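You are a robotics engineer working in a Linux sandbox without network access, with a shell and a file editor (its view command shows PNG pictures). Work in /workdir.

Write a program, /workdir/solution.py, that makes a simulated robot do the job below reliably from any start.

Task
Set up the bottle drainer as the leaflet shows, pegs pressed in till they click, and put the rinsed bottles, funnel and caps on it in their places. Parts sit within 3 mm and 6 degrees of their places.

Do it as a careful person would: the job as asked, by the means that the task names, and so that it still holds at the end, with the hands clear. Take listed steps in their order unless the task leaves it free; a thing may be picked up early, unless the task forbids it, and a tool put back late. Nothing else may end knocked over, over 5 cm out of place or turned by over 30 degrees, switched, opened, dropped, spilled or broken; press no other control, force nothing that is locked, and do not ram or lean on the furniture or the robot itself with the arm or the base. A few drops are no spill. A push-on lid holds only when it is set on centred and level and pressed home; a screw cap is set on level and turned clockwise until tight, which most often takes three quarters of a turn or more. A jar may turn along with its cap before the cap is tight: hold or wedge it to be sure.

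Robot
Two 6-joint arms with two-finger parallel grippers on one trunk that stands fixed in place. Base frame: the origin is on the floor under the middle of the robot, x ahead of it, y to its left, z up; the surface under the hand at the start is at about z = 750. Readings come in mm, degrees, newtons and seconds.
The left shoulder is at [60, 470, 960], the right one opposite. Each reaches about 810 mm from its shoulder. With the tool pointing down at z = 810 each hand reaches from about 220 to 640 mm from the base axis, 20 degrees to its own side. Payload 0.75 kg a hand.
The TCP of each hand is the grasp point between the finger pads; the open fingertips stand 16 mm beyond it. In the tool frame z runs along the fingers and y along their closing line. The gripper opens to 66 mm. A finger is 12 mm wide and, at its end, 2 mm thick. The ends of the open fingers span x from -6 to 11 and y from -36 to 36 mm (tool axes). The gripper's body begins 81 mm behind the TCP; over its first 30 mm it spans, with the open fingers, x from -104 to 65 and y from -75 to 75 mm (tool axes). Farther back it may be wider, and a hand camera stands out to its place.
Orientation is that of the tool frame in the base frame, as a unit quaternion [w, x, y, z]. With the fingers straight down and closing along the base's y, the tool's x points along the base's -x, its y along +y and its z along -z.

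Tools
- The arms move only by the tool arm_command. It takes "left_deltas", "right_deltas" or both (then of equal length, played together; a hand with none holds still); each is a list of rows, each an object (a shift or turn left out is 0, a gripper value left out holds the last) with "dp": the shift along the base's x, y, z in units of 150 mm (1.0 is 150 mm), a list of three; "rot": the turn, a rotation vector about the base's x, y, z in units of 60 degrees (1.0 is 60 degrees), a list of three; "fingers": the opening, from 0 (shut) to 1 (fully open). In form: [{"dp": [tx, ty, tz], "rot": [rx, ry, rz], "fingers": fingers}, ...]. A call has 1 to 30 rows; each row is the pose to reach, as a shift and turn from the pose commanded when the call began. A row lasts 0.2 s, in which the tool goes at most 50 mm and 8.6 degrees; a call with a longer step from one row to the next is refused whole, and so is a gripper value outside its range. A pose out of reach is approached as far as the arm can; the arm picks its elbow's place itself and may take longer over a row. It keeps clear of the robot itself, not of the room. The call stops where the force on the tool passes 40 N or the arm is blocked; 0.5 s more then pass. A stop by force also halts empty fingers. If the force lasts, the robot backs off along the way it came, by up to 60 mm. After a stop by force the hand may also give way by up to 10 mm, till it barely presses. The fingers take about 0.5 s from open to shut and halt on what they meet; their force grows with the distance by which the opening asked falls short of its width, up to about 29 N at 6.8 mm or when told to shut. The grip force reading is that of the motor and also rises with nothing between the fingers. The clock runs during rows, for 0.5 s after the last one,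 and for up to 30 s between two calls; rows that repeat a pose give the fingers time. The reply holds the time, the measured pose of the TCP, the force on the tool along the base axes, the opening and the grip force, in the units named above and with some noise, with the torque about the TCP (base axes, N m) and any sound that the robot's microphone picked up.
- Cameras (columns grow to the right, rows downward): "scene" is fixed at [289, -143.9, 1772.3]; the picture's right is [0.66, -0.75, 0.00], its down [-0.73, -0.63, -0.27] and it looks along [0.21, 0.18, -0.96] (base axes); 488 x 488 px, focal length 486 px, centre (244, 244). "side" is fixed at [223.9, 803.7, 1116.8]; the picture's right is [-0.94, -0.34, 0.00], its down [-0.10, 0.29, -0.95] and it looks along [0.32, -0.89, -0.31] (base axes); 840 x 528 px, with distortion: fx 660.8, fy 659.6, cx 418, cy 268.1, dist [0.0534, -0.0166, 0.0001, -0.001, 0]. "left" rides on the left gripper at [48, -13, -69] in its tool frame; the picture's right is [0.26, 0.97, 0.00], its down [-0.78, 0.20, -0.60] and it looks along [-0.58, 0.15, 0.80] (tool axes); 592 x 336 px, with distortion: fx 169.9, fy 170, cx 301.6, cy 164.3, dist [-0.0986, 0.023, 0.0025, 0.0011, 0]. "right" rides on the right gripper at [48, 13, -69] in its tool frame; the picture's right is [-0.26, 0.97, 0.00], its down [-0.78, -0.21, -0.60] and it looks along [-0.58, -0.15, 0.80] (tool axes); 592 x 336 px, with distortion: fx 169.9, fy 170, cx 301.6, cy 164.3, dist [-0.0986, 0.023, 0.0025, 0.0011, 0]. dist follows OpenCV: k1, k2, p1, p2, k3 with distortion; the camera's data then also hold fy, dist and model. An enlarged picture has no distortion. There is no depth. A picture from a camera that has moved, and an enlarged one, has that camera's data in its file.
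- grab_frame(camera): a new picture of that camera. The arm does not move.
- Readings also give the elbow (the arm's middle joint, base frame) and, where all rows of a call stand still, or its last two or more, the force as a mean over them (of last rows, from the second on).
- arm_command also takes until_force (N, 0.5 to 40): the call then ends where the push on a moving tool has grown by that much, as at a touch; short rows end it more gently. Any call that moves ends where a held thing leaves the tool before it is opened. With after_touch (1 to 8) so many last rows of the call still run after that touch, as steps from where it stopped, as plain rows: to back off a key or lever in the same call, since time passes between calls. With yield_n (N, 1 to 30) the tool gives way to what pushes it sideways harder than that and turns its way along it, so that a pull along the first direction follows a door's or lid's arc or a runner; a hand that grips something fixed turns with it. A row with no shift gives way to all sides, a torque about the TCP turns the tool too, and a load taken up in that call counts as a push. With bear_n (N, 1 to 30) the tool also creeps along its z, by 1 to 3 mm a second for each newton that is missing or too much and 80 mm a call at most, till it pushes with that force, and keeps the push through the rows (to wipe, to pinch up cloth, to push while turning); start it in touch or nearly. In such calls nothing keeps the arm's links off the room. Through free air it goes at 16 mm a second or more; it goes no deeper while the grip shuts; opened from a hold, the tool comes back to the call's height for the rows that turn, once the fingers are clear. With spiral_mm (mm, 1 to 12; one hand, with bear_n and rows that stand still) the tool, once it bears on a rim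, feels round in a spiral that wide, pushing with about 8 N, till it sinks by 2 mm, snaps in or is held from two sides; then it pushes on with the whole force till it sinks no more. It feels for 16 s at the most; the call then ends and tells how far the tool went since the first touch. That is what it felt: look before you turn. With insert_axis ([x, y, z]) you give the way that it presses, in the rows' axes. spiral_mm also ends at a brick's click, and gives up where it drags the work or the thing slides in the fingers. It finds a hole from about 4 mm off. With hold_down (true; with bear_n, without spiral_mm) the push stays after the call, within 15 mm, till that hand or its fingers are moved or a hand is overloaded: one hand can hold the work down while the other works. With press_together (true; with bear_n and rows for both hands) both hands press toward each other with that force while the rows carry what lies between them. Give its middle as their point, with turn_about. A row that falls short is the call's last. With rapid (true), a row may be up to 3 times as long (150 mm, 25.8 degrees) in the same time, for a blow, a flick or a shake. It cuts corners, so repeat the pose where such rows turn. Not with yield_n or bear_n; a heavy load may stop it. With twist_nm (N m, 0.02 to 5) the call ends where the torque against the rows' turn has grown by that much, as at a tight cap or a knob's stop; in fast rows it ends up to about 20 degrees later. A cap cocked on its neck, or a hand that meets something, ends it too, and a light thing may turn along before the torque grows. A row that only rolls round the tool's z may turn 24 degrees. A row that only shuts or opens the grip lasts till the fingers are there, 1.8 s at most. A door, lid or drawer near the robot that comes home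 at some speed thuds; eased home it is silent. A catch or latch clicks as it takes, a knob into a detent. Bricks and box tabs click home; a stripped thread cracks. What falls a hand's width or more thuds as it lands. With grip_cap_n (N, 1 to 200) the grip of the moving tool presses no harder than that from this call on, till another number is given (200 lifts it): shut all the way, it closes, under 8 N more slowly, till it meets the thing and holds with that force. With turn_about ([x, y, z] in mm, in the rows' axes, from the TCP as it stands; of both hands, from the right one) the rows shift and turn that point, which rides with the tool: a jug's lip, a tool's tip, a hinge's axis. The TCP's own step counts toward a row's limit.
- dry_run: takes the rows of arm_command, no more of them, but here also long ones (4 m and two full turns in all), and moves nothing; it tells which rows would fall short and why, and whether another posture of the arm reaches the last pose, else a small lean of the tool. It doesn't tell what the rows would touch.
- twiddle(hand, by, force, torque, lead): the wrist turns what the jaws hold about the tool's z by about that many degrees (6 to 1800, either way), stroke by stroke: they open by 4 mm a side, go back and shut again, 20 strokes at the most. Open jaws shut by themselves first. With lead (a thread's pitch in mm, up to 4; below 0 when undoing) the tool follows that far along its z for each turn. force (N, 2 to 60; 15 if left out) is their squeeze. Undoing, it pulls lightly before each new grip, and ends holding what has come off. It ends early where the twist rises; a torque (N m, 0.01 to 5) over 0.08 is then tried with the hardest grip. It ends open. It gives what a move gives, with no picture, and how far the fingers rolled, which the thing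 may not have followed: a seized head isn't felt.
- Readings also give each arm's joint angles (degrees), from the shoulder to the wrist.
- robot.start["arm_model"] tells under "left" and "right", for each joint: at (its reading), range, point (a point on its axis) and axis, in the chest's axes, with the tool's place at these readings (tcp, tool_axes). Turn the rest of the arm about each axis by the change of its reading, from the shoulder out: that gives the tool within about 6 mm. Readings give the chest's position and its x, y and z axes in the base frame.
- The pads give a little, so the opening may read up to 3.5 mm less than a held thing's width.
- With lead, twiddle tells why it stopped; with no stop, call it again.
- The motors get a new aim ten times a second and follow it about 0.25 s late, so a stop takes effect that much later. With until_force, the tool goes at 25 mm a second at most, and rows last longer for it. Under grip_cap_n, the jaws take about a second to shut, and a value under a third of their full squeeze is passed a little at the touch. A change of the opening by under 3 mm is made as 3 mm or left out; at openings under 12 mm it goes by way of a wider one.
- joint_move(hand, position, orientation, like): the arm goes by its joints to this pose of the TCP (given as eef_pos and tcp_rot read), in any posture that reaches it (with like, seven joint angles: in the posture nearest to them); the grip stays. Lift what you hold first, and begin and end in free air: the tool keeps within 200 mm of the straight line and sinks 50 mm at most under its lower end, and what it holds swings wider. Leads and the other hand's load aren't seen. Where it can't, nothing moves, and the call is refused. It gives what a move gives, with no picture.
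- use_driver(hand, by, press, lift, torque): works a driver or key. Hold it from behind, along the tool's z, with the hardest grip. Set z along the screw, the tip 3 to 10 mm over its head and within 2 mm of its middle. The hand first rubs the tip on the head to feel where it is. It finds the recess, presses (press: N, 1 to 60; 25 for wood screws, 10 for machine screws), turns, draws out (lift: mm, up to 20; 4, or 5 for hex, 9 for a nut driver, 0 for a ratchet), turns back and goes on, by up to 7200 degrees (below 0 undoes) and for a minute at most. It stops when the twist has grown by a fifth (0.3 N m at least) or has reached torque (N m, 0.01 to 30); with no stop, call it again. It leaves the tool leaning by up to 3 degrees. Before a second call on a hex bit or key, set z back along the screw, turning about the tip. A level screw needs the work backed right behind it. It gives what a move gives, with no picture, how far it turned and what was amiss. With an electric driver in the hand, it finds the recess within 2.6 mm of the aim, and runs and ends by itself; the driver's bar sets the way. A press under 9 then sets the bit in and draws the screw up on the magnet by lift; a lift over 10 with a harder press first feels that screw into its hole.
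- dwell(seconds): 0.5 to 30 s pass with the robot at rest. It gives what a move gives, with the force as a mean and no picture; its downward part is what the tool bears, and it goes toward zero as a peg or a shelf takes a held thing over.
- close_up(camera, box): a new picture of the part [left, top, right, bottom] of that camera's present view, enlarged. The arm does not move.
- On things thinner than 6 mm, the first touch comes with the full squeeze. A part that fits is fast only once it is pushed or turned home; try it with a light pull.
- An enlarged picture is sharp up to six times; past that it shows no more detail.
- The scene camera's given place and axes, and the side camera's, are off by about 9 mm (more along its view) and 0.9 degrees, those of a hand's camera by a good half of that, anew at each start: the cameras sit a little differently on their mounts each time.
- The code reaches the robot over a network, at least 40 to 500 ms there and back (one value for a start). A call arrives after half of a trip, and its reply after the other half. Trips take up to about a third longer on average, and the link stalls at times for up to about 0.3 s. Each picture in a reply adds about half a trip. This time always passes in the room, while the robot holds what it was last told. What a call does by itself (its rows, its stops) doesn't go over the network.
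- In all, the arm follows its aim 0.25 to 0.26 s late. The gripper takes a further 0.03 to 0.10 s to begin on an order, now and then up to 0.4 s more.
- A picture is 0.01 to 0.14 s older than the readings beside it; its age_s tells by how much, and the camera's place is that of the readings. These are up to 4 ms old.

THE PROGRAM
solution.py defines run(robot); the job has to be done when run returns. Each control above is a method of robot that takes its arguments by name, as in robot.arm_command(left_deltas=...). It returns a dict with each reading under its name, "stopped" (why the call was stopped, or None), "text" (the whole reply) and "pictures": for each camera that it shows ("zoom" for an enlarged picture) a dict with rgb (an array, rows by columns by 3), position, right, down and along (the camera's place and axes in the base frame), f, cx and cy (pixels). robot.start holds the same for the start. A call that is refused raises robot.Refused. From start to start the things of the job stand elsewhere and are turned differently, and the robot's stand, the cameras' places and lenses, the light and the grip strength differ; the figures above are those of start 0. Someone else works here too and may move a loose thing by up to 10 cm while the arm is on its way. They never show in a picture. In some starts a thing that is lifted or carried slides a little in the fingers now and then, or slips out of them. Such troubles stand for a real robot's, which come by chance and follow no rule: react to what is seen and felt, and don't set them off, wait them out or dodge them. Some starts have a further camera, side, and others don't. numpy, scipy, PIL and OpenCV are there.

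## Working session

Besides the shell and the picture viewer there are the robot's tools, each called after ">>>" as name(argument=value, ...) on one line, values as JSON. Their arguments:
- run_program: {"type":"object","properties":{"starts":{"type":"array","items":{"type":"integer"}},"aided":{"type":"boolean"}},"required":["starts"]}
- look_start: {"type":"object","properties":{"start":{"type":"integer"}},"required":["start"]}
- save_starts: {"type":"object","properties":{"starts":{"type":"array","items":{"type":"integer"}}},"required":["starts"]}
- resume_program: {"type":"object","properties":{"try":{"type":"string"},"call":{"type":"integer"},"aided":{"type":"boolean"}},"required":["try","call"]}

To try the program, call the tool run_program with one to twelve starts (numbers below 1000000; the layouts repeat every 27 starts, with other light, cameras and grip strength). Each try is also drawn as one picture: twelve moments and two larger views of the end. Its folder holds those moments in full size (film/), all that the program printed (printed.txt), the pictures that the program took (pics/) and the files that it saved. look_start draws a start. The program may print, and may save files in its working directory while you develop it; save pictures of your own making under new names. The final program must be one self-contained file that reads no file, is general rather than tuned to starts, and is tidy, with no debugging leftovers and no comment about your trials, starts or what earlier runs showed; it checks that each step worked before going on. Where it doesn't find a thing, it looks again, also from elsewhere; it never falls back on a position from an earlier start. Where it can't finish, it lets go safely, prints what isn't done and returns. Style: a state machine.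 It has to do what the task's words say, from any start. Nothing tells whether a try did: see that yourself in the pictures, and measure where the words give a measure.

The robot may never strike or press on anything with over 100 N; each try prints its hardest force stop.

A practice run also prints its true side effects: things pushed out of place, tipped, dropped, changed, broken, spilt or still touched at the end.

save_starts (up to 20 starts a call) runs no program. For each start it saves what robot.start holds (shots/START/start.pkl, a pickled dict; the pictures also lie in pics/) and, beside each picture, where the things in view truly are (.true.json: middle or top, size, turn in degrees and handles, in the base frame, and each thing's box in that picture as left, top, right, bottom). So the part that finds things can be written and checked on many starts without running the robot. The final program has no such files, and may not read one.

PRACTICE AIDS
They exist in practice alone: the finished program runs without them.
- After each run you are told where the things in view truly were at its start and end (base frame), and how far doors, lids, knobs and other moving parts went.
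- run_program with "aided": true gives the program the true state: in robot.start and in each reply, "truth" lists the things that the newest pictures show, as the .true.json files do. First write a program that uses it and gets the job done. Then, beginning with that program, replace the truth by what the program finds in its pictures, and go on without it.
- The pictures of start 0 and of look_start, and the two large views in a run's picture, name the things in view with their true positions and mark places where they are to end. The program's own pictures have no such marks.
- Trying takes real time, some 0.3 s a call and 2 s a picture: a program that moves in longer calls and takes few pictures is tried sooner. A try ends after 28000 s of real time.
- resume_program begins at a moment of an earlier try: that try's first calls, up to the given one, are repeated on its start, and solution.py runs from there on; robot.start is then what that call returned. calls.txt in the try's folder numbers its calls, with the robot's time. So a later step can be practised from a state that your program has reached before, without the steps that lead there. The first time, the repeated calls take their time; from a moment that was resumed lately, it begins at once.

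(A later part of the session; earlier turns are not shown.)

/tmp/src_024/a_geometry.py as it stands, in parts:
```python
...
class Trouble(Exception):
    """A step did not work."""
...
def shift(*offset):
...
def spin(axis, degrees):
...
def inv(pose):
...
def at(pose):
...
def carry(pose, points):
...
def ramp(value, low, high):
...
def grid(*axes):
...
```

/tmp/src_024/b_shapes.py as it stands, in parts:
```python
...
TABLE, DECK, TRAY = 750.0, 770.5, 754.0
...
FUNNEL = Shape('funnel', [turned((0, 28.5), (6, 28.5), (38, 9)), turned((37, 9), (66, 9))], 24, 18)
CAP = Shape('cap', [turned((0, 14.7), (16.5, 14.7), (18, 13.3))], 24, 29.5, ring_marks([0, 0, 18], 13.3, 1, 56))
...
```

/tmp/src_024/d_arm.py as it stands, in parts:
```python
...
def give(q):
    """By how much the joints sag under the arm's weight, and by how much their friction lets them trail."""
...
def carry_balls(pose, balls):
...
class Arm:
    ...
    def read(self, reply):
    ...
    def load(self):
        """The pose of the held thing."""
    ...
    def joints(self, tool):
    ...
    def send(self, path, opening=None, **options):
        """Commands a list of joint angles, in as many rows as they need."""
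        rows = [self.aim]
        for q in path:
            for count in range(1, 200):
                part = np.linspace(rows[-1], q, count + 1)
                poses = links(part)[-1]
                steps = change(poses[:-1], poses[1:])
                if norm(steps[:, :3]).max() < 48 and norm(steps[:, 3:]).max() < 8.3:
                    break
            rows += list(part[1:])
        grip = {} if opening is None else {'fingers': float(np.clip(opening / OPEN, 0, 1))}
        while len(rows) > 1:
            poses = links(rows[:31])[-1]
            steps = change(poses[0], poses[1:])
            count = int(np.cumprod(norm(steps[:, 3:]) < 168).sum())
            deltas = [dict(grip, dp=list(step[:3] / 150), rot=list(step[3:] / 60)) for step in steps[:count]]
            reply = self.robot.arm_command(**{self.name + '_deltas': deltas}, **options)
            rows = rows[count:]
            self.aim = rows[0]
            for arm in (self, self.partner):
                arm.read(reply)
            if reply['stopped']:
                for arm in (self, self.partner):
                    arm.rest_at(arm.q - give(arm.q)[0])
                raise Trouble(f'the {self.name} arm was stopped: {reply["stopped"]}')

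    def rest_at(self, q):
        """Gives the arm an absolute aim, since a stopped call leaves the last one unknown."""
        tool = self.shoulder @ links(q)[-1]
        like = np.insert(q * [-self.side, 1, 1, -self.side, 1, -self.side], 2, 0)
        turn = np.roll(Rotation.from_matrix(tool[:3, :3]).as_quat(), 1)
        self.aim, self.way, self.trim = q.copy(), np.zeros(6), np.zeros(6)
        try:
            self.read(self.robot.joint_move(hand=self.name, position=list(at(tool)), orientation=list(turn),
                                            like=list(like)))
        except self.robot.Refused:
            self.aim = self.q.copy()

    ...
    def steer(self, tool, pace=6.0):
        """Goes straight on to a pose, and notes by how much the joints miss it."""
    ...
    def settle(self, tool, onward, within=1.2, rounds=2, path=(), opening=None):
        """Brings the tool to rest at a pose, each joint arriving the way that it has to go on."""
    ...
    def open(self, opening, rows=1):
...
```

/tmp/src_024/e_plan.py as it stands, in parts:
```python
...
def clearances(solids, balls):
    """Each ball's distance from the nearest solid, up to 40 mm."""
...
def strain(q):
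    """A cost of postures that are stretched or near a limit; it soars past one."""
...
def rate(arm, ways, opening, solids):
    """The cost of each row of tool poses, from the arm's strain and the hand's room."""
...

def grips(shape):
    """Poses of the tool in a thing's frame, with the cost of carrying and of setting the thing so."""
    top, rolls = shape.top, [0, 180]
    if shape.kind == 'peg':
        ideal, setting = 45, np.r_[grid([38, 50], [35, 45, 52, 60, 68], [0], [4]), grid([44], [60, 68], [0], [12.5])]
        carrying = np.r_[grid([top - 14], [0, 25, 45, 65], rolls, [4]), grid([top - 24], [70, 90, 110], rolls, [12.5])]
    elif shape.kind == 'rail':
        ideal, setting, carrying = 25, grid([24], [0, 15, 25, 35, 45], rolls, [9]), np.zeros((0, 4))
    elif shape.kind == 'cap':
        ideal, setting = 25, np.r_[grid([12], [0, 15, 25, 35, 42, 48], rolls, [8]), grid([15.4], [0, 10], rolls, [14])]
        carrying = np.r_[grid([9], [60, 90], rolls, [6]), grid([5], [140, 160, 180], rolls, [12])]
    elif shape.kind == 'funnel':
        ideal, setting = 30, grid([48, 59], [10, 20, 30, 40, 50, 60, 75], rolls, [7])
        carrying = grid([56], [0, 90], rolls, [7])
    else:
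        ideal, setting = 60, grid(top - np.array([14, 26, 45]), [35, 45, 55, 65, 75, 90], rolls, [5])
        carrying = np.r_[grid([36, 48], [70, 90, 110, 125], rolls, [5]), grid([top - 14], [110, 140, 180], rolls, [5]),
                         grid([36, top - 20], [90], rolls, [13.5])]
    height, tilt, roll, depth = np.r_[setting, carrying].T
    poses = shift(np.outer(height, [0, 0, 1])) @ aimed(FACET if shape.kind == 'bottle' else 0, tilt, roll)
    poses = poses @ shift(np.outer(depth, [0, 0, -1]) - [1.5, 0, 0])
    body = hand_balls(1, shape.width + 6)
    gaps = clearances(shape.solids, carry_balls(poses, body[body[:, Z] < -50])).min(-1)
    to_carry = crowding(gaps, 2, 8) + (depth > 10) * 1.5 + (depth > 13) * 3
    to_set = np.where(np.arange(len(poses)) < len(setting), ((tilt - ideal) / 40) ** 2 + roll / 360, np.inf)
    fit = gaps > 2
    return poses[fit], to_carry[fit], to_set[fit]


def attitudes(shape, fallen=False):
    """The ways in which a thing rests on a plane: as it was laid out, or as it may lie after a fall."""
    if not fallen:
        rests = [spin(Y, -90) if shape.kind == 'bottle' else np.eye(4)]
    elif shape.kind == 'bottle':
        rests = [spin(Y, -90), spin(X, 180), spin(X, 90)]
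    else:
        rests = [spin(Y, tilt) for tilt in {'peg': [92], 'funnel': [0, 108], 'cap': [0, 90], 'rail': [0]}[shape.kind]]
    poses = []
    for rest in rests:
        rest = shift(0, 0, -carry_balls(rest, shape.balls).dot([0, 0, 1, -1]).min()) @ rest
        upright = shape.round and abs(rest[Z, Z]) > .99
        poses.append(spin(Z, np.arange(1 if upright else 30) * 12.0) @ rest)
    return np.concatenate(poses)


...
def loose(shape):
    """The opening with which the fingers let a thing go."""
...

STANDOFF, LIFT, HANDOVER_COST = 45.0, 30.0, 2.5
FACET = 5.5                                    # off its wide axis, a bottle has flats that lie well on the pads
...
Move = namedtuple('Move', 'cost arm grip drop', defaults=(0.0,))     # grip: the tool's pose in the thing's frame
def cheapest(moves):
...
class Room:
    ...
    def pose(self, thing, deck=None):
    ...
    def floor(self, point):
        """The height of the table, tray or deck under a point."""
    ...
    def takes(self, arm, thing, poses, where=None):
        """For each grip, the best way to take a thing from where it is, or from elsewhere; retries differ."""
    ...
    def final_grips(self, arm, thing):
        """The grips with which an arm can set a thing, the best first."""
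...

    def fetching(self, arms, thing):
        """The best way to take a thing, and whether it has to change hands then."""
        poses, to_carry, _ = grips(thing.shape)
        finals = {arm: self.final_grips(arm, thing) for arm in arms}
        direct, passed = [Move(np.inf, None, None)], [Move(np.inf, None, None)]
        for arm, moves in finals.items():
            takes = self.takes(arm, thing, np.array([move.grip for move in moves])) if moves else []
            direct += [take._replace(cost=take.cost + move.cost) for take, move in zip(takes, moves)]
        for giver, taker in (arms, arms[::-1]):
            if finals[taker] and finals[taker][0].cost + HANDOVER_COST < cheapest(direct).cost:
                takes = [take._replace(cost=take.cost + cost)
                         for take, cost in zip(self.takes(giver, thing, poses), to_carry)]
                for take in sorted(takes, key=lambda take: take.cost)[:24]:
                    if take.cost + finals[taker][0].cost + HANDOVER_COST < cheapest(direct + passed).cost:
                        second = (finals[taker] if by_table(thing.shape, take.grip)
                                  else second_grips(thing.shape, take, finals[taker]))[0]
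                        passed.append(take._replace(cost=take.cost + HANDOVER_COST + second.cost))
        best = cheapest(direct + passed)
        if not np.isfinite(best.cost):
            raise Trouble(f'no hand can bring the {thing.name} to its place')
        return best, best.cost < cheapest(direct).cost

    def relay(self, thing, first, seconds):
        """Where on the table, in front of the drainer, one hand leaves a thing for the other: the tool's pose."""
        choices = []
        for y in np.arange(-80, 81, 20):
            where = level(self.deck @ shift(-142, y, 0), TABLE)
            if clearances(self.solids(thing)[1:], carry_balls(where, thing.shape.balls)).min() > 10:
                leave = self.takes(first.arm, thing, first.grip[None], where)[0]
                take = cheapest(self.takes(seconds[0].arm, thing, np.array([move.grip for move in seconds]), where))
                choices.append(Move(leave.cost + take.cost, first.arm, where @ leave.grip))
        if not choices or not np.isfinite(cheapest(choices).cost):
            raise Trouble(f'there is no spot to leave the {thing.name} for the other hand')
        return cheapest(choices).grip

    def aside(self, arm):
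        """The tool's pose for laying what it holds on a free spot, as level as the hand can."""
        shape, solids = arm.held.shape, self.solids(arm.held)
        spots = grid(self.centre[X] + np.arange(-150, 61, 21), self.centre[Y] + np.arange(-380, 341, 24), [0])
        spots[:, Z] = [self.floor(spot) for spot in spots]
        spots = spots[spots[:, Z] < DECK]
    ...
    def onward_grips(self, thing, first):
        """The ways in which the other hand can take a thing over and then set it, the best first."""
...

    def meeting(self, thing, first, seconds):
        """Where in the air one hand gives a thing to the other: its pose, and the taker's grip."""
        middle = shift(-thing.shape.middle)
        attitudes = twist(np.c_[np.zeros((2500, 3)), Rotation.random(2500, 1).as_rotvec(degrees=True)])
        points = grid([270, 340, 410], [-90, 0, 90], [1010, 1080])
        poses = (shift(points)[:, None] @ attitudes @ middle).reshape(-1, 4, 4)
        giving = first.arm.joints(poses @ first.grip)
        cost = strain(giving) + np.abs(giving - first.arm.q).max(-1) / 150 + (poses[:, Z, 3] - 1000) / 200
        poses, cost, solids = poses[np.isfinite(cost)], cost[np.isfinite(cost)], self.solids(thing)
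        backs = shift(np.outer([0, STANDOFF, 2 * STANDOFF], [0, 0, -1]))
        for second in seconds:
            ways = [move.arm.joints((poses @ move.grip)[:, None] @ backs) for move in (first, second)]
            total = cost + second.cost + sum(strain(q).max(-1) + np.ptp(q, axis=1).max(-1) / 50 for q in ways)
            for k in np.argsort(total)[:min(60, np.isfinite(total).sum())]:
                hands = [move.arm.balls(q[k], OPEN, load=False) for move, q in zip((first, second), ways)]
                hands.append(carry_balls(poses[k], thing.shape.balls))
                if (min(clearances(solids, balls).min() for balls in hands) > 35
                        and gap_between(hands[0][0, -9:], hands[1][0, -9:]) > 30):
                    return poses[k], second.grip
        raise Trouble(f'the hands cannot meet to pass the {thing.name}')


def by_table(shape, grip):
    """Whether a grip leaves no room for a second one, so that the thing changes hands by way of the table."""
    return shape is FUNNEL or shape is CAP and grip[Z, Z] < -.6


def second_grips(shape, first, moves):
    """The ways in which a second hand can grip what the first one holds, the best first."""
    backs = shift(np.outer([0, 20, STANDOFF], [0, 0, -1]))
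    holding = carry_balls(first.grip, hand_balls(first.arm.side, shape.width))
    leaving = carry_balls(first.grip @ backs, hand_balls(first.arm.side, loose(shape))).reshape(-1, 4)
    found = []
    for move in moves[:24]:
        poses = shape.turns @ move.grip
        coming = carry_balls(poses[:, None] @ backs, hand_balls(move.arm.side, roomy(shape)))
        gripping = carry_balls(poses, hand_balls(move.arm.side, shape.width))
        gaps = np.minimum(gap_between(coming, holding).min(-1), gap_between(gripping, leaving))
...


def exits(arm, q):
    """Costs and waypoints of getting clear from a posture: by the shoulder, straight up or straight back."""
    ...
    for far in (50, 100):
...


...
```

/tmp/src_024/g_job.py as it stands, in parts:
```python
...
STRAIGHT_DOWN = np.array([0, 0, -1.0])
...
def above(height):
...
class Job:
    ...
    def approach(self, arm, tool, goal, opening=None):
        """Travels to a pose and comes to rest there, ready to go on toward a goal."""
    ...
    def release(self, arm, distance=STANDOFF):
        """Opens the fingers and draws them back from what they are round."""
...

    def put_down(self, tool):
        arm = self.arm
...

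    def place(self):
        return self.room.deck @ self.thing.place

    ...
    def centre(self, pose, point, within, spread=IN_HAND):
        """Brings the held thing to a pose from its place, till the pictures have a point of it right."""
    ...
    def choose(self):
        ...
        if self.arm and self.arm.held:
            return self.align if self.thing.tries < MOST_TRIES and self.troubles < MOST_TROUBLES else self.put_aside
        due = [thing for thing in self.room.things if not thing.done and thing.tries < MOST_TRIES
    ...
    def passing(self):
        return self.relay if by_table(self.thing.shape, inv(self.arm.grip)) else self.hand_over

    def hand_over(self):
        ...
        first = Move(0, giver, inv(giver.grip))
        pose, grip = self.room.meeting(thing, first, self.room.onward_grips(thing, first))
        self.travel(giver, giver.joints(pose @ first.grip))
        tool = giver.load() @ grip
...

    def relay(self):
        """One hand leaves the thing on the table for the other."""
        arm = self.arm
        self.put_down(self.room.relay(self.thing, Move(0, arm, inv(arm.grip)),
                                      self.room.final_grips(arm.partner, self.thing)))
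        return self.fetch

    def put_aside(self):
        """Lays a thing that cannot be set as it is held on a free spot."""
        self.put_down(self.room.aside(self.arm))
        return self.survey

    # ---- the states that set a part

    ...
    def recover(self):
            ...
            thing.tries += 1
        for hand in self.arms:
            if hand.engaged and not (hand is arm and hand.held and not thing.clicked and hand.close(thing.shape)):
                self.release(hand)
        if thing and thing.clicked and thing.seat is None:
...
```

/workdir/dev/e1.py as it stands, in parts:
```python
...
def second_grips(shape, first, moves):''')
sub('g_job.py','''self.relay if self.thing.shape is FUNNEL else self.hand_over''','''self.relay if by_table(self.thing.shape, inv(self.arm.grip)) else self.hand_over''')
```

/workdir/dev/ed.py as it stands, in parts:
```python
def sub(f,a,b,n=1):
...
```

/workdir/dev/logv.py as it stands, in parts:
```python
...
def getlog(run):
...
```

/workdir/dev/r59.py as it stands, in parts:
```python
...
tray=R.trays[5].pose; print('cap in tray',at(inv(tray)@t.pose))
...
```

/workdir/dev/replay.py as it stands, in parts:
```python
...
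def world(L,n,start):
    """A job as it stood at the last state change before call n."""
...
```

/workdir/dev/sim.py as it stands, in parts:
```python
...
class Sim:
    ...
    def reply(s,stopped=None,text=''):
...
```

```bash
cd /workdir/dev; export OMP_NUM_THREADS=1 OPENBLAS_NUM_THREADS=1; cat > r83.py <<'E'
from replay import *
L=getlog('024_start83'); j=world(L,398,83); R=j.room; t=j.thing
for a in j.arms: a.q=[c for c in L['calls'] if c['n']<=397 and c['h']==a.name][-1]['q']
def desc(g):
    z=g[:3,Z]; p=at(g@shift(1.5,0,6)); return 'h%.0f tilt%.0f head%.0f roll%d'%(p[Z],np.degrees(np.arccos(np.clip(-z[Z],-1,1))),np.degrees(np.arctan2(z[Y],z[X])),0 if g[Z,X]<=0 else 180)
for t in [x for x in R.things if x.name in('orange bottle','yellow bottle')]:
  print(t.name,at(t.pose),t.pose[:3,Z])
  P,c,s=grips(t.shape)
  for arm in j.arms:
    print(arm.name)
    F=R.final_grips(arm,t)
    for m in F[:6]: print('  final',desc(m.grip),'%.1f'%m.cost)
    for m,k in sorted(zip(R.takes(arm,t,P),c),key=lambda m:m[0].cost)[:8]: print('  take',desc(m.grip),'%.1f %.1f'%(m.cost,k),arm.joints(t.pose@m.grip).round(0), 'second %.1f'%second_grips(t.shape,m,R.final_grips(arm.partner,t))[0].cost if R.final_grips(arm.partner,t) and np.isfinite(m.cost) else '')
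  m,p=R.fetching(j.arms,t); print(m.cost,m.arm.name,desc(m.grip),p)
E
python r83.py; grep -h "plan cost" ../runs/02[14]*/trace.txt | awk '{print int($5)}' | sort -n | uniq -c
```

```text
orange bottle [334.03 345.8  769.68] [-1.   -0.05  0.  ]
right
  take h70 tilt35 head6 roll0 inf 0.0 [87. nan nan nan nan nan] 
  take h70 tilt35 head6 roll180 inf 0.0 [87. nan nan nan nan nan] 
  take h70 tilt45 head5 roll0 inf 0.0 [85. nan nan nan nan nan] 
  take h70 tilt45 head5 roll180 inf 0.0 [85. nan nan nan nan nan] 
  take h70 tilt55 head5 roll0 inf 0.0 [83. nan nan nan nan nan] 
  take h70 tilt55 head5 roll180 inf 0.0 [83. nan nan nan nan nan] 
  take h71 tilt65 head6 roll0 inf 0.0 [81. nan nan nan nan nan] 
  take h71 tilt65 head6 roll180 inf 0.0 [81. nan nan nan nan nan] 
left
  final h40 tilt65 head6 roll0 0.1
  final h59 tilt65 head6 roll0 0.1
  final h71 tilt65 head6 roll0 0.1
  final h39 tilt55 head5 roll0 0.1
  final h58 tilt55 head5 roll0 0.1
  final h70 tilt55 head5 roll0 0.1
  take h36 tilt90 head-174 roll180 0.3 4.5 [-24.  11. 140. -11.  26. -16.] 
  take h65 tilt90 head-174 roll180 0.7 4.5 [-27.   8. 145. -12.  23. -18.] 
  take h36 tilt90 head-174 roll0 1.0 4.5 [-25.  10. 141. -11.  25. 164.] 
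  take h36 tilt90 head-174 roll180 1.0 0.0 [-24.  13. 140. -12.  24. -15.] 
  take h40 tilt90 head-174 roll180 1.1 0.0 [-25.  12. 141. -12.  23. -15.] 
  take h65 tilt90 head-174 roll0 1.1 4.5 [-28.   7. 146. -12.  23. 162.] 
  take h48 tilt90 head-174 roll180 1.2 0.0 [-26.  11. 142. -12.  23. -16.] 
  take h59 tilt90 head-174 roll180 1.3 0.0 [-27.  10. 144. -13.  22. -17.] 
16.472264124215698 left h59 tilt65 head-174 roll180 False
yellow bottle [329.84 420.64 769.7 ] [-1.   -0.05 -0.  ]
right
  final h40 tilt65 head6 roll0 0.1
  final h59 tilt65 head6 roll0 0.1
  final h71 tilt65 head6 roll0 0.1
  final h39 tilt55 head5 roll0 0.1
  final h58 tilt55 head5 roll0 0.1
  final h70 tilt55 head5 roll0 0.1
  take h70 tilt35 head6 roll0 inf 0.0 [87. nan nan nan nan nan] 
  take h70 tilt35 head6 roll180 inf 0.0 [87. nan nan nan nan nan] 
  take h70 tilt45 head5 roll0 inf 0.0 [86. nan nan nan nan nan] 
  take h70 tilt45 head5 roll180 inf 0.0 [86. nan nan nan nan nan] 
  take h70 tilt55 head5 roll0 inf 0.0 [84. nan nan nan nan nan] 
  take h70 tilt55 head5 roll180 inf 0.0 [84. nan nan nan nan nan] 
  take h71 tilt65 head6 roll0 inf 0.0 [82. nan nan nan nan nan] 
  take h71 tilt65 head6 roll180 inf 0.0 [82. nan nan nan nan nan] 
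left
  final h71 tilt65 head6 roll0 0.1
  final h39 tilt55 head5 roll0 0.1
  final h59 tilt65 head6 roll0 0.1
  final h58 tilt55 head5 roll0 0.1
  final h70 tilt55 head5 roll0 0.1
  final h40 tilt65 head6 roll0 0.1
  take h36 tilt90 head-174 roll180 0.6 4.5 [ -8.   8. 145. -12.  25.   2.] second 0.1
  take h65 tilt90 head-174 roll180 1.2 4.5 [ -9.   4. 151. -13.  23.   2.] second 1.4
  take h36 tilt90 head-174 roll180 1.3 0.0 [ -8.  10. 145. -13.  23.   3.] second 0.1
  take h40 tilt90 head-174 roll180 1.4 0.0 [ -8.   9. 146. -13.  23.   3.] second 0.1
  take h48 tilt90 head-174 roll180 1.6 0.0 [ -9.   9. 148. -14.  22.   3.] second 1.9
  take h36 tilt110 head-174 roll180 1.7 0.0 [ -6.  20. 131. -11.  48.   2.] second 0.1
  take h48 tilt110 head-174 roll180 1.7 0.0 [ -6.  19. 133. -11.  46.   2.] second 0.8
  take h71 tilt110 head-174 roll180 1.7 0.0 [ -7.  16. 138. -12.  44.   3.] second 2.0
3.8971346785962298 left h36 tilt90 head-174 roll180 True
    239 0
     48 1
     37 2
     65 3
     22 4
      5 5
      6 7
      1 11
      1 14
      2 16
      3 17
      1 19
      3 21
```

```bash
cd /workdir/dev; export OMP_NUM_THREADS=1 OPENBLAS_NUM_THREADS=1; grep -n "plan cost\|settle\|steer" ../runs/024_start83/trace.txt | tail -24 | cut -c1-150; cat > q83.py <<'E'
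from logv import *
L=getlog('024_start83')
for c in L['calls']:
    if 516<=c['n']<=540 and c['h']=='left': print(c['n'],c['h'],c['who'],'q',c['q'].round(1),'aim',c['aim'].round(1),'F',c['F'])
# all calls with a big tracking error
import collections
rows=[]
for d in sorted(glob.glob('/workdir/runs/02[14]*')):
    L=getlog(d)
    for c in L['calls']:
        e=c['q']-c['aim']-give(c['q'])[0]
        rows.append((d[-11:],c['n'],c['h'],c['who'],c['q'],c['aim'],np.abs(e).max()))
print(len(rows))
for r in rows:
    if r[6]>3.5 and r[3] not in('push',) and '83' not in r[0]: print(r[0],r[1],r[2],r[3],r[4].round(0),r[5].round(0))
print('large q3')
for r in rows:
    if r[5][2]>150 and r[3] in ('follow','settle') and '83' not in r[0]: print(r[0],r[1],r[2],r[3],r[4].round(0),'%.1f'%r[6])
E
python q83.py | head -120
```

```text
984:[505 920]     settle left 1 err [-12.03  -1.25  17.8   -0.34   1.    -0.08] q [-47. -14. 161.  48.  17. -92.]
986:[507 924]     steer left err [-12.88   0.26  14.57  -0.43   2.15   0.34]
987:[508 927]     steer left err [-13.76   4.44  12.6    0.12   2.83   1.11]
988:[509 928]     steer left err [-10.09   3.12  11.72   0.22   2.51   1.43]
1044:[519 937]     plan cost 3.9 left h36 tilt90 head-174 roll180 passing
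1045:[520 945]     settle left 1 err [-8.87 -2.87 20.69 -0.69  0.35 -0.05] q [ -7.  -5. 144.  -9.  39.  -2.]
1047:[522 948]     steer left err [-6.79 -3.04 17.44 -0.38  0.15 -0.56]
1048:[523 951]     steer left err [-3.08 -1.57 17.02 -0.6  -0.49 -0.63]
1049:[524 953]     steer left err [-2.18 -1.27 14.09 -0.47 -0.66 -0.24]
1117:[534 960]     plan cost 3.9 left h36 tilt90 head-174 roll180 passing
1118:[535 969]     settle left 1 err [-8.12 -3.62 21.02 -0.76  0.32 -0.18] q [ -7.  -5. 144. -10.  40.  -1.]
1120:[537 972]     steer left err [-7.79 -1.21 17.72 -0.35  0.05 -0.19]
1121:[538 975]     steer left err [-4.74 -1.4  15.39 -0.55 -0.08 -0.55]
1122:[539 977]     steer left err [-3.15 -1.22 13.84 -0.51 -0.38 -0.65]
1190:[549 984]     plan cost 4.4 left h36 tilt90 head-174 roll180 passing
1191:[550 993]     settle left 1 err [-8.55 -3.86 20.13 -0.53  0.15 -0.21] q [ -8.  -5. 144.  -9.  39.  -2.]
1193:[552 996]     steer left err [-6.48 -1.61 17.39 -0.69  0.28 -0.26]
1194:[553 999]     steer left err [-4.04 -1.28 15.78 -0.51 -0.02 -0.48]
1195:[554 1001]     steer left err [-2.89 -1.43 13.95 -0.41 -0.34 -0.48]
1263:[564 1008]     plan cost 5.2 left h48 tilt110 head-174 roll180 passing
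1264:[565 1018]     settle left 1 err [-8.56 -3.93 20.71 -0.72  0.3   0.09] q [ -5.   8. 130. -10.  60.   1.]
1266:[567 1020]     steer left err [-4.37 -1.17 16.11 -0.6  -0.3  -0.21]
1267:[568 1023]     steer left err [-1.   -1.63 15.07 -0.36 -0.9  -0.19]
1268:[569 1025]     steer left err [-0.09 -0.89 11.68 -0.16 -0.59 -0.14]
520 left settle q [ -7.4  -5.5 144.3  -9.4  39.5  -1.5] aim [ -7.2  -0.1 144.   -9.5  34.1  -0.6] F [-0.1, 0.9, 3.5]
522 left follow q [ -8.   -1.5 144.9  -9.9  34.8  -1. ] aim [ -7.3   4.1 144.2 -10.4  29.5   0.3] F [-0.4, 1.5, 5.7]
523 left follow q [ -8.1   5.4 145.8 -12.8  26.5   2.3] aim [ -7.7  11.4 144.5 -13.5  21.6   3.3] F [3.4, -2.2, 7.3]
524 left follow q [ -8.1   6.1 145.8 -12.9  25.6   2. ] aim [ -7.7  11.9 143.9 -13.6  21.1   3.3] F [-3.6, 0.7, 5.1]
525 left open q [ -8.1   6.2 145.8 -12.9  25.6   2. ] aim [ -7.7  11.9 143.9 -13.6  21.1   3.3] F [-3.8, 0.4, 4.7]
526 left follow q [ -6.8  -6.3 143.5  -9.8  39.5  -1. ] aim [ -6.3  -2.8 142.5  -9.8  34.8  -0.1] F [-1.3, -0.7, -8.1]
529 left follow q [ 32.6 -25.6 105.5  -0.1  99.5  34.3] aim [ 31.8 -26.4 108.1   0.3  95.1  33.6] F [1.1, -0.3, -5.6]
535 left settle q [ -7.5  -5.4 144.1  -9.5  39.5  -1.4] aim [ -7.2  -0.1 144.   -9.5  34.1  -0.6] F [1.4, -0.1, 5.7]
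537 left follow q [ -7.7  -1.8 145.3  -9.9  34.7  -1.1] aim [ -7.4   4.1 144.5 -10.4  29.5   0.3] F [1.9, -0.1, 5.7]
538 left follow q [ -8.2   5.8 145.9 -12.9  26.5   2.2] aim [ -8.   11.4 144.2 -13.5  21.6   3.3] F [-4.7, 1.4, 5.1]
539 left follow q [ -8.2   6.2 145.8 -13.   25.8   2.5] aim [ -7.9  11.9 143.8 -13.6  21.1   3.3] F [-7.1, -0.1, 3.9]
540 left open q [ -8.2   6.3 145.8 -13.   25.8   2.3] aim [ -7.9  11.9 143.8 -13.6  21.1   3.3] F [-8.4, 1.3, 3.3]
8858
large q3
021_start59 408 left settle [ -48.   -3.  156.   71.   19. -116.] 0.7
021_start59 410 left follow [ -47.    2.  155.   84.   17. -129.] 1.2
021_start59 411 left follow [ -45.   11.  153.  110.   17. -154.] 0.9
021_start59 413 left follow [ -44.    2.  153.   79.   16. -121.] 0.8
021_start70 546 left settle [-33.   7. 151. 121.  18.  28.] 1.3
024_start82 376 left settle [ -55.   -0.  152.   61.   20. -110.] 0.9
024_start82 378 left follow [ -54.    4.  151.   68.   18. -117.] 1.9
024_start86 415 left settle [ -47.   -3.  157.   73.   18. -116.] 0.8
024_start86 417 left follow [ -47.    1.  156.   86.   16. -129.] 0.9
024_start86 418 left follow [ -44.   11.  154.  114.   17. -157.] 1.7
024_start86 420 left follow [ -44.    2.  153.   82.   16. -124.] 0.9
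024_start88 445 left settle [ -46.   -4.  158.   67.   15. -118.] 0.8
024_start88 447 left follow [ -45.    0.  157.   82.   15. -133.] 0.8
024_start88 448 left follow [ -43.   10.  155.  114.   16. -164.] 1.3
024_start88 450 left follow [ -43.    1.  154.   74.   14. -124.] 1.0
```

```bash
cd /workdir/runs; for f in 02[014]*/trace.txt; do echo $f $(grep -A14 "== fetch cap rail" $f | grep "plan cost\|gripped\|left the\|steer" | cut -c1-90 | sed 's/  */ /g; s/steer right err//; s/plan cost//' | cut -d' ' -f3- | head -5 | tr '\n' '|'); done | cut -c1-250; grep -h "measure slide" 02[14]*/trace.txt | awk '{print int($5/2)*2}' | sort -n | uniq -c; grep "measure slide" 02[14]*/trace.txt | awk '$5>9' | cut -c1-170
```

```text
020_start41/trace.txt
021_start59/trace.txt 0.3 right h26 tilt35 head0 roll0 |
021_start63/trace.txt 0.6 right h27 tilt0 head0 roll0 |
021_start65/trace.txt 0.7 right h27 tilt15 head0 roll0 | [ 0.39 -0.01 -0.04 0.03 -0. 0.15]| [ 0.22 -0.1 0.83 0.05 -0.11 0.12]|gripped right 12.7 N 33.3|
021_start66/trace.txt 0.9 right h27 tilt0 head0 roll0 | [-0.33 -0.81 1.08 -0.18 0.21 -0.16]| [ 0.48 0.25 -0.41 -0.15 0.2 -0.15]|gripped right 12.9 N 26.9|
021_start68/trace.txt 0.9 right h27 tilt0 head0 roll0 |
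021_start70/trace.txt 2.0 right h26 tilt45 head0 roll0 | [-0.01 -0.39 -0.34 -0.23 0.11 0.23]| [ 0.65 1.8 2.54 0.11 -0.21 -0.01]|gripped right 12.6 N 32.7|
021_start71/trace.txt
021_start74/trace.txt 0.6 right h27 tilt15 head0 roll0 | [-0.36 -0.32 -0.25 -0.21 0.17 0.01]| [ 1.33 -0.27 1.16 -0.12 0.02 -0.1 ]|gripped right 12.8 N 32.8|
021_start75/trace.txt 1.3 right h26 tilt35 head0 roll0 | [ 0.45 -0.71 -0.14 -0.19 -0.12 -0.29]| [ 0.7 1.2 2.33 0.18 -0.26 -0.28]|gripped right 12.5 N 32.9|
021_start78/trace.txt 0.9 right h27 tilt0 head0 roll0 |
021_start79/trace.txt 1.0 right h27 tilt0 head0 roll0 |
021_start80/trace.txt 0.6 right h27 tilt15 head0 roll0 | [-0.53 -0.89 -1.4 -0.24 -0.05 0.11]| [-0.8 -0.54 1.22 0.02 0.21 -0.09]|gripped right 12.8 N 27.0|
024_start101/trace.txt 0.7 right h27 tilt15 head0 roll0 | [ 0.14 -0.53 -0.29 0.15 0.11 -0.26]| [ 0.21 0.2 1.22 -0.16 -0.06 0.2 ]|gripped right 12.8 N 27.5|
024_start103/trace.txt 0.6 right h27 tilt15 head0 roll0 | [-0.9 -0.44 -0.48 -0.08 0.04 -0.11]| [ 0.85 0.79 1.28 -0.08 -0.19 0. ]|gripped right 12.8 N 32.8|
024_start104/trace.txt 1.0 right h27 tilt0 head0 roll0 |
024_start63/trace.txt 0.6 right h27 tilt0 head0 roll0 |
024_start71/trace.txt 0.9 right h26 tilt35 head0 roll0 | [ 0.3 -0.57 1. -0.22 0.12 0.12]| [-0.39 0.3 2.62 0.11 -0.14 -0.05]| [ 0.19 0.54 2.24 0.1 -0.14 -0.01]|gripped right 12.8 N 28.5|
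024_start81/trace.txt 1.0 right h26 tilt45 head0 roll0 | [-0.8 -0.09 -0.02 -0.4 -0.04 -0.16]| [ 1.6 0.56 2.53 0. -0.37 0.02]|gripped right 12.6 N 33.1|
024_start82/trace.txt 0.8 right h26 tilt35 head0 roll0 | [ 0.24 0.88 -0.69 -0.02 -0.01 -0.11]| [ 0.98 1.18 2.3 0.13 -0.3 0.01]|gripped right 12.8 N 33.0|
024_start83/trace.txt 0.3 right h26 tilt35 head0 roll0 | [-0.55 -0.22 0.8 -0.02 -0.02 -0.15]| [ 0.84 0.85 2.27 0.15 -0.09 -0.08]|gripped right 12.8 N 33.2|
024_start84/trace.txt 0.9 right h27 tilt0 head0 roll0 |
024_start86/trace.txt 0.3 right h26 tilt35 head0 roll0 | [ 0.64 1.23 0.78 -0.11 -0.07 0.23]| [ 1.08 0.36 2.27 0.34 -0.36 -0.19]|gripped right 12.9 N 32.9|
024_start88/trace.txt 0.4 right h26 tilt35 head0 roll0 | [-0.25 -0.44 -0.02 -0.02 -0.11 -0.18]| [ 1.97 1.08 2.08 0.3 -0.32 0.13]|gripped right 12.7 N 22.3|reply: stopped in row 4 (right hand): the held thing left the tool; the comman|
024_start92/trace.txt 0.7 right h27 tilt15 head0 roll0 | [-0.11 -0.56 -0.06 0. 0.04 0.15]| [-0.3 -0.34 1.05 0.18 -0.07 -0.19]|gripped right 12.8 N 33.0|
   1166 0
    129 2
     12 4
      2 6
      2 10
      1 30
021_start79/trace.txt:[361 600]   measure slide 10.5 offset [ 10.5   0.2 137.8] top [-1.9  0. ] turn [ 0.4 -5.8 -3.6]
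024_start104/trace.txt:[316 544]   measure slide 10.2 offset [ -9.6  -0.3 136.7] top [0.3 0.6] turn [-0.6  4.7 -2.6]
024_start88/trace.txt:[314 617]   measure slide 31.4 offset [ 31.2   2.8 141.9] top [1.4 0.9] turn [  0.9 -14.3  -2.8]
```

```bash
cd /workdir/dev; export OMP_NUM_THREADS=1 OPENBLAS_NUM_THREADS=1; cat ../src/a_geometry.py | sed -n 1,104p; cat ed.py; cat plan3.py
```

```text
"""Sets up the bottle drainer and loads it with the bottles, the funnel and the caps.

Lengths are in mm and angles in degrees. Poses are 4x4 matrices, or stacks of them.
"""
import copy
from collections import namedtuple

import cv2
import numpy as np
from scipy.optimize import least_squares
from scipy.spatial.distance import cdist
from scipy.spatial.transform import Rotation

X, Y, Z = 0, 1, 2


class Trouble(Exception):
    """A step did not work."""


# ---------------------------------------------------------------- geometry

def shift(*offset):
    offset = np.asarray(offset[0] if len(offset) == 1 else offset, float)
    pose = np.zeros(offset.shape[:-1] + (4, 4)) + np.eye(4)
    pose[..., :3, 3] = offset
    return pose


def spin(axis, degrees):
    angle, i, j = np.radians(degrees), (axis + 1) % 3, (axis + 2) % 3
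    pose = np.zeros(np.shape(angle) + (4, 4)) + np.eye(4)
    pose[..., i, i] = pose[..., j, j] = np.cos(angle)
    pose[..., j, i], pose[..., i, j] = np.sin(angle), -np.sin(angle)
    return pose


def twist(vector):
    """The pose for a shift and a rotation vector."""
    vector = np.array(vector, float)
    pose = shift(vector[..., :3])
    turns = Rotation.from_rotvec(vector[..., 3:].reshape(-1, 3), degrees=True)
    pose[..., :3, :3] = turns.as_matrix().reshape(pose.shape[:-2] + (3, 3))
    return pose


def untwist(pose):
    turns = Rotation.from_matrix(pose[..., :3, :3].reshape(-1, 3, 3)).as_rotvec(degrees=True)
    return np.concatenate([at(pose), turns.reshape(at(pose).shape)], -1)


def inv(pose):
    return np.linalg.inv(pose)


def at(pose):
    return pose[..., :3, 3]


def carry(pose, points):
    return np.asarray(points, float) @ np.swapaxes(pose[..., :3, :3], -1, -2) + at(pose)[..., None, :]


def norm(vectors):
    return np.linalg.norm(vectors, axis=-1)


def change(first, second):
    """Shift and turn from one pose to another, along the world's axes."""
    step = untwist(second @ inv(first))
    step[..., :3] = at(second) - at(first)
    return step


def moved(pose, step):
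    step = np.asarray(step, float)
    return shift(at(pose)) @ twist(step) @ shift(-at(pose)) @ pose


def between(first, second, count):
    return moved(first, np.linspace(0, 1, count + 1)[1:, None] * change(first, second))


def yaw(pose):
    return np.degrees(np.arctan2(pose[1, 0], pose[0, 0]))


def level(pose, height):
    return shift(pose[0, 3], pose[1, 3], height) @ spin(Z, yaw(pose))


def aimed(heading, tilt, roll=0.0):
    """A tool attitude: fingers tilted from straight down toward a heading."""
    return spin(Z, heading) @ spin(Y, 180.0 - np.asarray(tilt)) @ spin(Z, roll)


def ramp(value, low, high):
    return np.clip((value - low) / (high - low), 0, 1)


def grid(*axes):
    return np.stack(np.meshgrid(*axes, indexing='ij'), -1).reshape(-1, len(axes)).astype(float)


def sub(f,a,b,n=1):
    f=f if '/' in f else '/workdir/src/'+f
    s=open(f).read(); assert s.count(a)==n,(f,a,s.count(a)); open(f,'w').write(s.replace(a,b))
"""plans every layout from the truth; prints costs"""
from plan2 import *
from fake import *
import multiprocessing as mp
def setup(s):
    r=Stub(); r.start=load(s); j=Job(r); tr=truth(s); fill(j.room,tr); R=j.room
    f=[t for t in R.things if t.name=='funnel'][0].pose; rail=R.things[3].pose
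    for t in R.things:
        if t.pose is None:
            off={'pink':(-8,149,17),'green':(-8,74,17),'yellow':(-163,149,15.5),'orange':(-163,74,15.5),'purple':(-163,-1,15.5)}.get(t.colour)
            t.pose=f@shift(*off)@spin(Y,-90)@shift(0,0,-t.shape.top/2) if off else max([rail@shift(-66,y,0) for y in(96,48,0,-48,-96)],key=lambda p:min([norm(at(p)-at(o.pose)) for o in R.things if o.shape is CAP and o.pose is not None]+[99]))
    if R.deck[0,3]>550: R.deck=R.deck@shift(-38,0,0)
    for a in j.arms: a.q=j.parking(a)
    return j
def one(s):
    j=setup(s); R=j.room; out=[]; t0=time.time()
    for t in R.things:
        R.allot(t)
        try: m,p=R.fetching(j.arms,t); out.append('%.0f%s%s'%(m.cost,m.arm.name[0],'+'*int(p)))
        except Trouble: out.append('XX')
        t.seat,t.pose,t.slot=t.place,None,None
    return '%2d (%3.0f,%4.0f) '%(s,*at(R.deck)[:2])+' '.join('%-4s'%o for o in out)+' %.0fs'%(time.time()-t0)
if __name__=='__main__':
    print(' '*14+' '.join('%-4s'%(t.name[:1]+t.name.split()[1][:1] if 'peg' in t.name else t.name.replace('cap ','')[:4]) for t in leaflet()))
    with mp.Pool(2) as p: print('\n'.join(p.map(one,[int(a) for a in sys.argv[1:]] or range(27),1)))
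```

```bash
cd /workdir/dev; export OMP_NUM_THREADS=1 OPENBLAS_NUM_THREADS=1; cat > e2.py <<'E'
from ed import sub
s=open('/workdir/src/e_plan.py').read()
a=s.index('    def fetching(self, arms, thing):'); b=s.index('    def meeting(self')
s=s[:a]+'''    def fetching(self, arms, thing):
        """The best way to take a thing, and whether it has to be gripped anew then."""
        poses, to_carry, _ = grips(thing.shape)
        finals = [move for arm in arms for move in self.final_grips(arm, thing)]
        direct, passed = [Move(np.inf, None, None)], [Move(np.inf, None, None)]
        for arm in arms:
            moves = [move for move in finals if move.arm is arm]
            takes = self.takes(arm, thing, np.array([move.grip for move in moves])) if moves else []
            direct += [take._replace(cost=take.cost + move.cost) for take, move in zip(takes, moves)]
        if finals and cheapest(finals).cost + REGRIP_COST < cheapest(direct).cost:
            takes = [take._replace(cost=take.cost + cost)
                     for arm in arms for take, cost in zip(self.takes(arm, thing, poses), to_carry)]
            for take in sorted(takes, key=lambda take: take.cost)[:36]:
                if take.cost + cheapest(finals).cost + REGRIP_COST < cheapest(direct + passed).cost:
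                    passed.append(take._replace(cost=take.cost + min(regrip_costs(thing.shape, take, finals))))
        best = cheapest(direct + passed)
        if not np.isfinite(best.cost):
            raise Trouble(f'no hand can bring the {thing.name} to its place')
        return best, best.cost < cheapest(direct).cost

    def resting_places(self, thing):
        """Poses in which a thing would lie free on the table or in a tray."""
        shape, rests = thing.shape, attitudes(thing.shape)
        spots = grid(self.centre[X] + np.arange(-150, 61, 21), self.centre[Y] + np.arange(-380, 341, 24), [0])
        spots[:, Z] = [self.floor(spot) for spot in spots]
        poses = shift(spots[spots[:, Z] < DECK, None] - carry(rests, [shape.middle])[:, 0] * [1, 1, 0]) @ rests
        balls = carry_balls(shift(0, 0, 12) @ poses, shape.balls[::3])
        return poses[clearances(self.solids(thing), balls).min(-1) > 11.5]

    def relay(self, arm):
        """The tool's pose for laying down what it holds, as level as it can and where it is easily taken anew."""
        thing, shape = arm.held, arm.held.shape
        poses, solids, chance = self.resting_places(thing), self.solids(thing), np.random.default_rng(thing.tries)
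        finals = [move for hand in (arm, arm.partner) for move in self.final_grips(hand, thing)[:5]]
        onward = np.full(len(poses), 12.0)
        for cost, hand, grip, _ in finals:
            onward = np.minimum(onward, cost + stooping(hand, poses[:, None] @ shape.turns @ grip).min(-1))
        for swing in (0, 15, -15, 35, -35, 60, -60):
            tools = poses[:, None] @ shape.turns @ inv(arm.grip) @ spin(Y, swing)
            cost = stooping(arm, tools) + onward[:, None] + 2 * chance.random(tools.shape[:2])
            spots, turns = np.unravel_index(np.argsort(cost, None)[:400], cost.shape)
            lowest = [carry_balls(pose, shape.balls).dot([0, 0, 1, -1]).min(-1)
                      for pose in (poses[spots], tools[spots, turns] @ arm.grip)]
            tools = shift(np.outer(lowest[0] - lowest[1] + .5, [0, 0, 1])) @ tools[spots, turns]
            ways = np.stack([tools, shift(0, 0, LIFT) @ tools, tools @ shift(0, 0, -STANDOFF)], 1)
            cost, choices = rate(arm, ways, loose(shape), solids), []
            for k in np.argsort(cost + onward[spots])[:16]:
                taking = [move.cost + self.takes(move.arm, thing, move.grip[None], poses[spots[k]])[0].cost
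                          for move in finals]
                choices.append(Move(cost[k] + min(taking + [12]), arm, tools[k]))
            if choices and cheapest(choices).cost < 18:
                return cheapest(choices).grip
        raise Trouble(f'there is no spot to put the {thing.name} down')

'''+s[b:]
a=s.index('def by_table(shape, grip):'); b=s.index('def second_grips(')
s=s[:a]+s[b:]
s=s.replace('''def exits(arm, q):''','''def regrip_costs(shape, first, finals):
    """The costs of getting from a first grip to a final one: from hand to hand, and by way of the table."""
    by_table = REGRIP_COST + min([move.cost for move in finals], default=0)
    if shape is FUNNEL or shape is CAP and first.grip[Z, Z] < -.6:
        return np.inf, by_table
    seconds = second_grips(shape, first, [move for move in finals if move.arm is not first.arm])
    return REGRIP_COST + (seconds[0].cost if seconds else np.inf), by_table + (20 if shape is CAP else 3)


def exits(arm, q):''')
s=s.replace('''def grips(shape):''','''def stooping(arm, tools):
    """A rough cost of tool poses just over the table."""
    return strain(arm.joints(tools)) + 12 * ramp(tools[..., Z, Z], -.7, -.2) ** 2


def grips(shape):''')
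s=s.replace('STANDOFF, LIFT, HANDOVER_COST','STANDOFF, LIFT, REGRIP_COST')
a=s.index('def attitudes('); b=s.index('    poses = []\n    for rest in rests')
s=s[:a]+'''def attitudes(shape, fallen=False):
    """The ways in which a thing rests on a plane: the steadiest one, or all in which it may lie after a fall."""
    tilts = {'peg': [92], 'funnel': [0, 108], 'cap': [0, 90], 'rail': [0], 'bottle': [-90, 180]}[shape.kind]
    rests = [spin(Y, tilt) for tilt in tilts] + [spin(X, 90)] * (shape.kind == 'bottle')
'''+s[b:].replace('for rest in rests:','for rest in rests if fallen else rests[:1]:',1)
open('/workdir/src/e_plan.py','w').write(s)
sub('g_job.py','''        return self.relay if by_table(self.thing.shape, inv(self.arm.grip)) else self.hand_over
''','''        """The state that leads to another grip."""
        finals = [move for arm in self.arms for move in self.room.final_grips(arm, self.thing)]
        in_the_air, by_table = regrip_costs(self.thing.shape, Move(0, self.arm, inv(self.arm.grip)), finals)
        return self.hand_over if in_the_air < by_table else self.relay
''')
sub('g_job.py','''        pose, grip = self.room.meeting(thing, first, self.room.onward_grips(thing, first))
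''','''        seconds = second_grips(thing.shape, first, self.room.final_grips(taker, thing))
        pose, grip = self.room.meeting(thing, first, seconds[:8])
''')
s=open('/workdir/src/g_job.py').read()
a=s.index('    def relay(self):'); b=s.index('    # ---- the states that set a part')
s=s[:a]+'''    def relay(self):
        """Lays the thing on a free spot, for either hand to take it anew."""
        arm, thing, tool = self.arm, self.thing, self.room.relay(self.arm)
        self.approach(arm, above(LIFT) @ tool, tool)
        arm.settle(above(LIFT) @ tool, 12 * STRAIGHT_DOWN)
        arm.steer(tool)
        thing.pose, thing.tries = arm.load(), thing.tries + 1
        self.release(arm)
        return self.choose

'''+s[b:]
a=s.index('    def put_down(self'); b=s.index('    def place(self)')
s=s[:a]+s[b:]
s=s.replace('self.put_aside','self.relay')
s=s.replace('''        for hand in self.arms:
            if hand.engaged and not''','''        for hand in self.arms:
            hand.rest_at(hand.q - give(hand.q)[0])
            if hand.engaged and not''')
open('/workdir/src/g_job.py','w').write(s)
sub('d_arm.py','''            if reply['stopped']:
                for arm in (self, self.partner):
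                    arm.rest_at(arm.q - give(arm.q)[0])
                raise Trouble(f'the {self.name} arm was stopped: {reply["stopped"]}')
''','''            if reply['stopped'] or np.abs(self.q - self.aim - give(self.q)[0]).max() > 8:
                raise Trouble(f'the {self.name} arm did not get there: {reply["stopped"] or "it fell short"}')
''')
sub('d_arm.py','since a stopped call leaves the last one unknown','since a call that ends short leaves the last one unknown')
E
python e2.py; grep -n "HANDOVER\|onward_grips\|by_table\|put_down\|put_aside\|aside" ../src/*.py hooks.py; python build.py hooks.py all.py; python r83.py | grep -v "take\|final"; python r59.py 2>/dev/null
```

```text
../src/e_plan.py:316:    by_table = REGRIP_COST + min([move.cost for move in finals], default=0)
../src/e_plan.py:318:        return np.inf, by_table
../src/e_plan.py:320:    return REGRIP_COST + (seconds[0].cost if seconds else np.inf), by_table + (20 if shape is CAP else 3)
../src/g_job.py:242:        in_the_air, by_table = regrip_costs(self.thing.shape, Move(0, self.arm, inv(self.arm.grip)), finals)
../src/g_job.py:243:        return self.hand_over if in_the_air < by_table else self.relay
2072 lines
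orange bottle [334.03 345.8  769.68] [-1.   -0.05  0.  ]
right
left
6.596480337531087 left h36 tilt90 head-174 roll180 True
yellow bottle [329.84 420.64 769.7 ] [-1.   -0.05 -0.  ]
right
left
3.8971346785962293 left h36 tilt90 head-174 roll180 True
cap 1 [ 253.45 -137.76  753.95]
[(array([ 331. , -247.1,  752. ]), array([104., 131.,   2.])), (array([ 432.8, -252.9,  758. ]), array([  2., 131.,   8.])), (array([ 338.3, -118.3,  758. ]), array([104.,   2.,   8.])), (array([ 229.1, -241.3,  758. ]), array([  2., 131.,   8.])), (array([ 323.7, -375.9,  758. ]), array([104.,   2.,   8.]))]
cap in tray [-83.58 104.78   1.95]
7.452634817545725 right tip h13.4 tilt10 head153 closing dir 63 True
-85 112 7.7 right tip h13.4 tiltnan head90 closing dir 0 True
-83 110 7.8 right tip h13.4 tilt10 head135 closing dir 45 True
-80 107 7.3 right tip h13.4 tilt10 head135 closing dir 45 True
-77 104 2.4 right tip h5.4 tilt35 head135 closing dir 45 False
-85 100 3.3 right tip h4.0 tiltnan head180 closing dir 90 True
-85 90 2.7 right tip h4.0 tiltnan head0 closing dir 90 True
-70 112 1.1 left tip h4.7 tilt25 head-90 closing dir 180 False
85 112 10.2 right tip h13.4 tilt10 head30 closing dir 120 True
```

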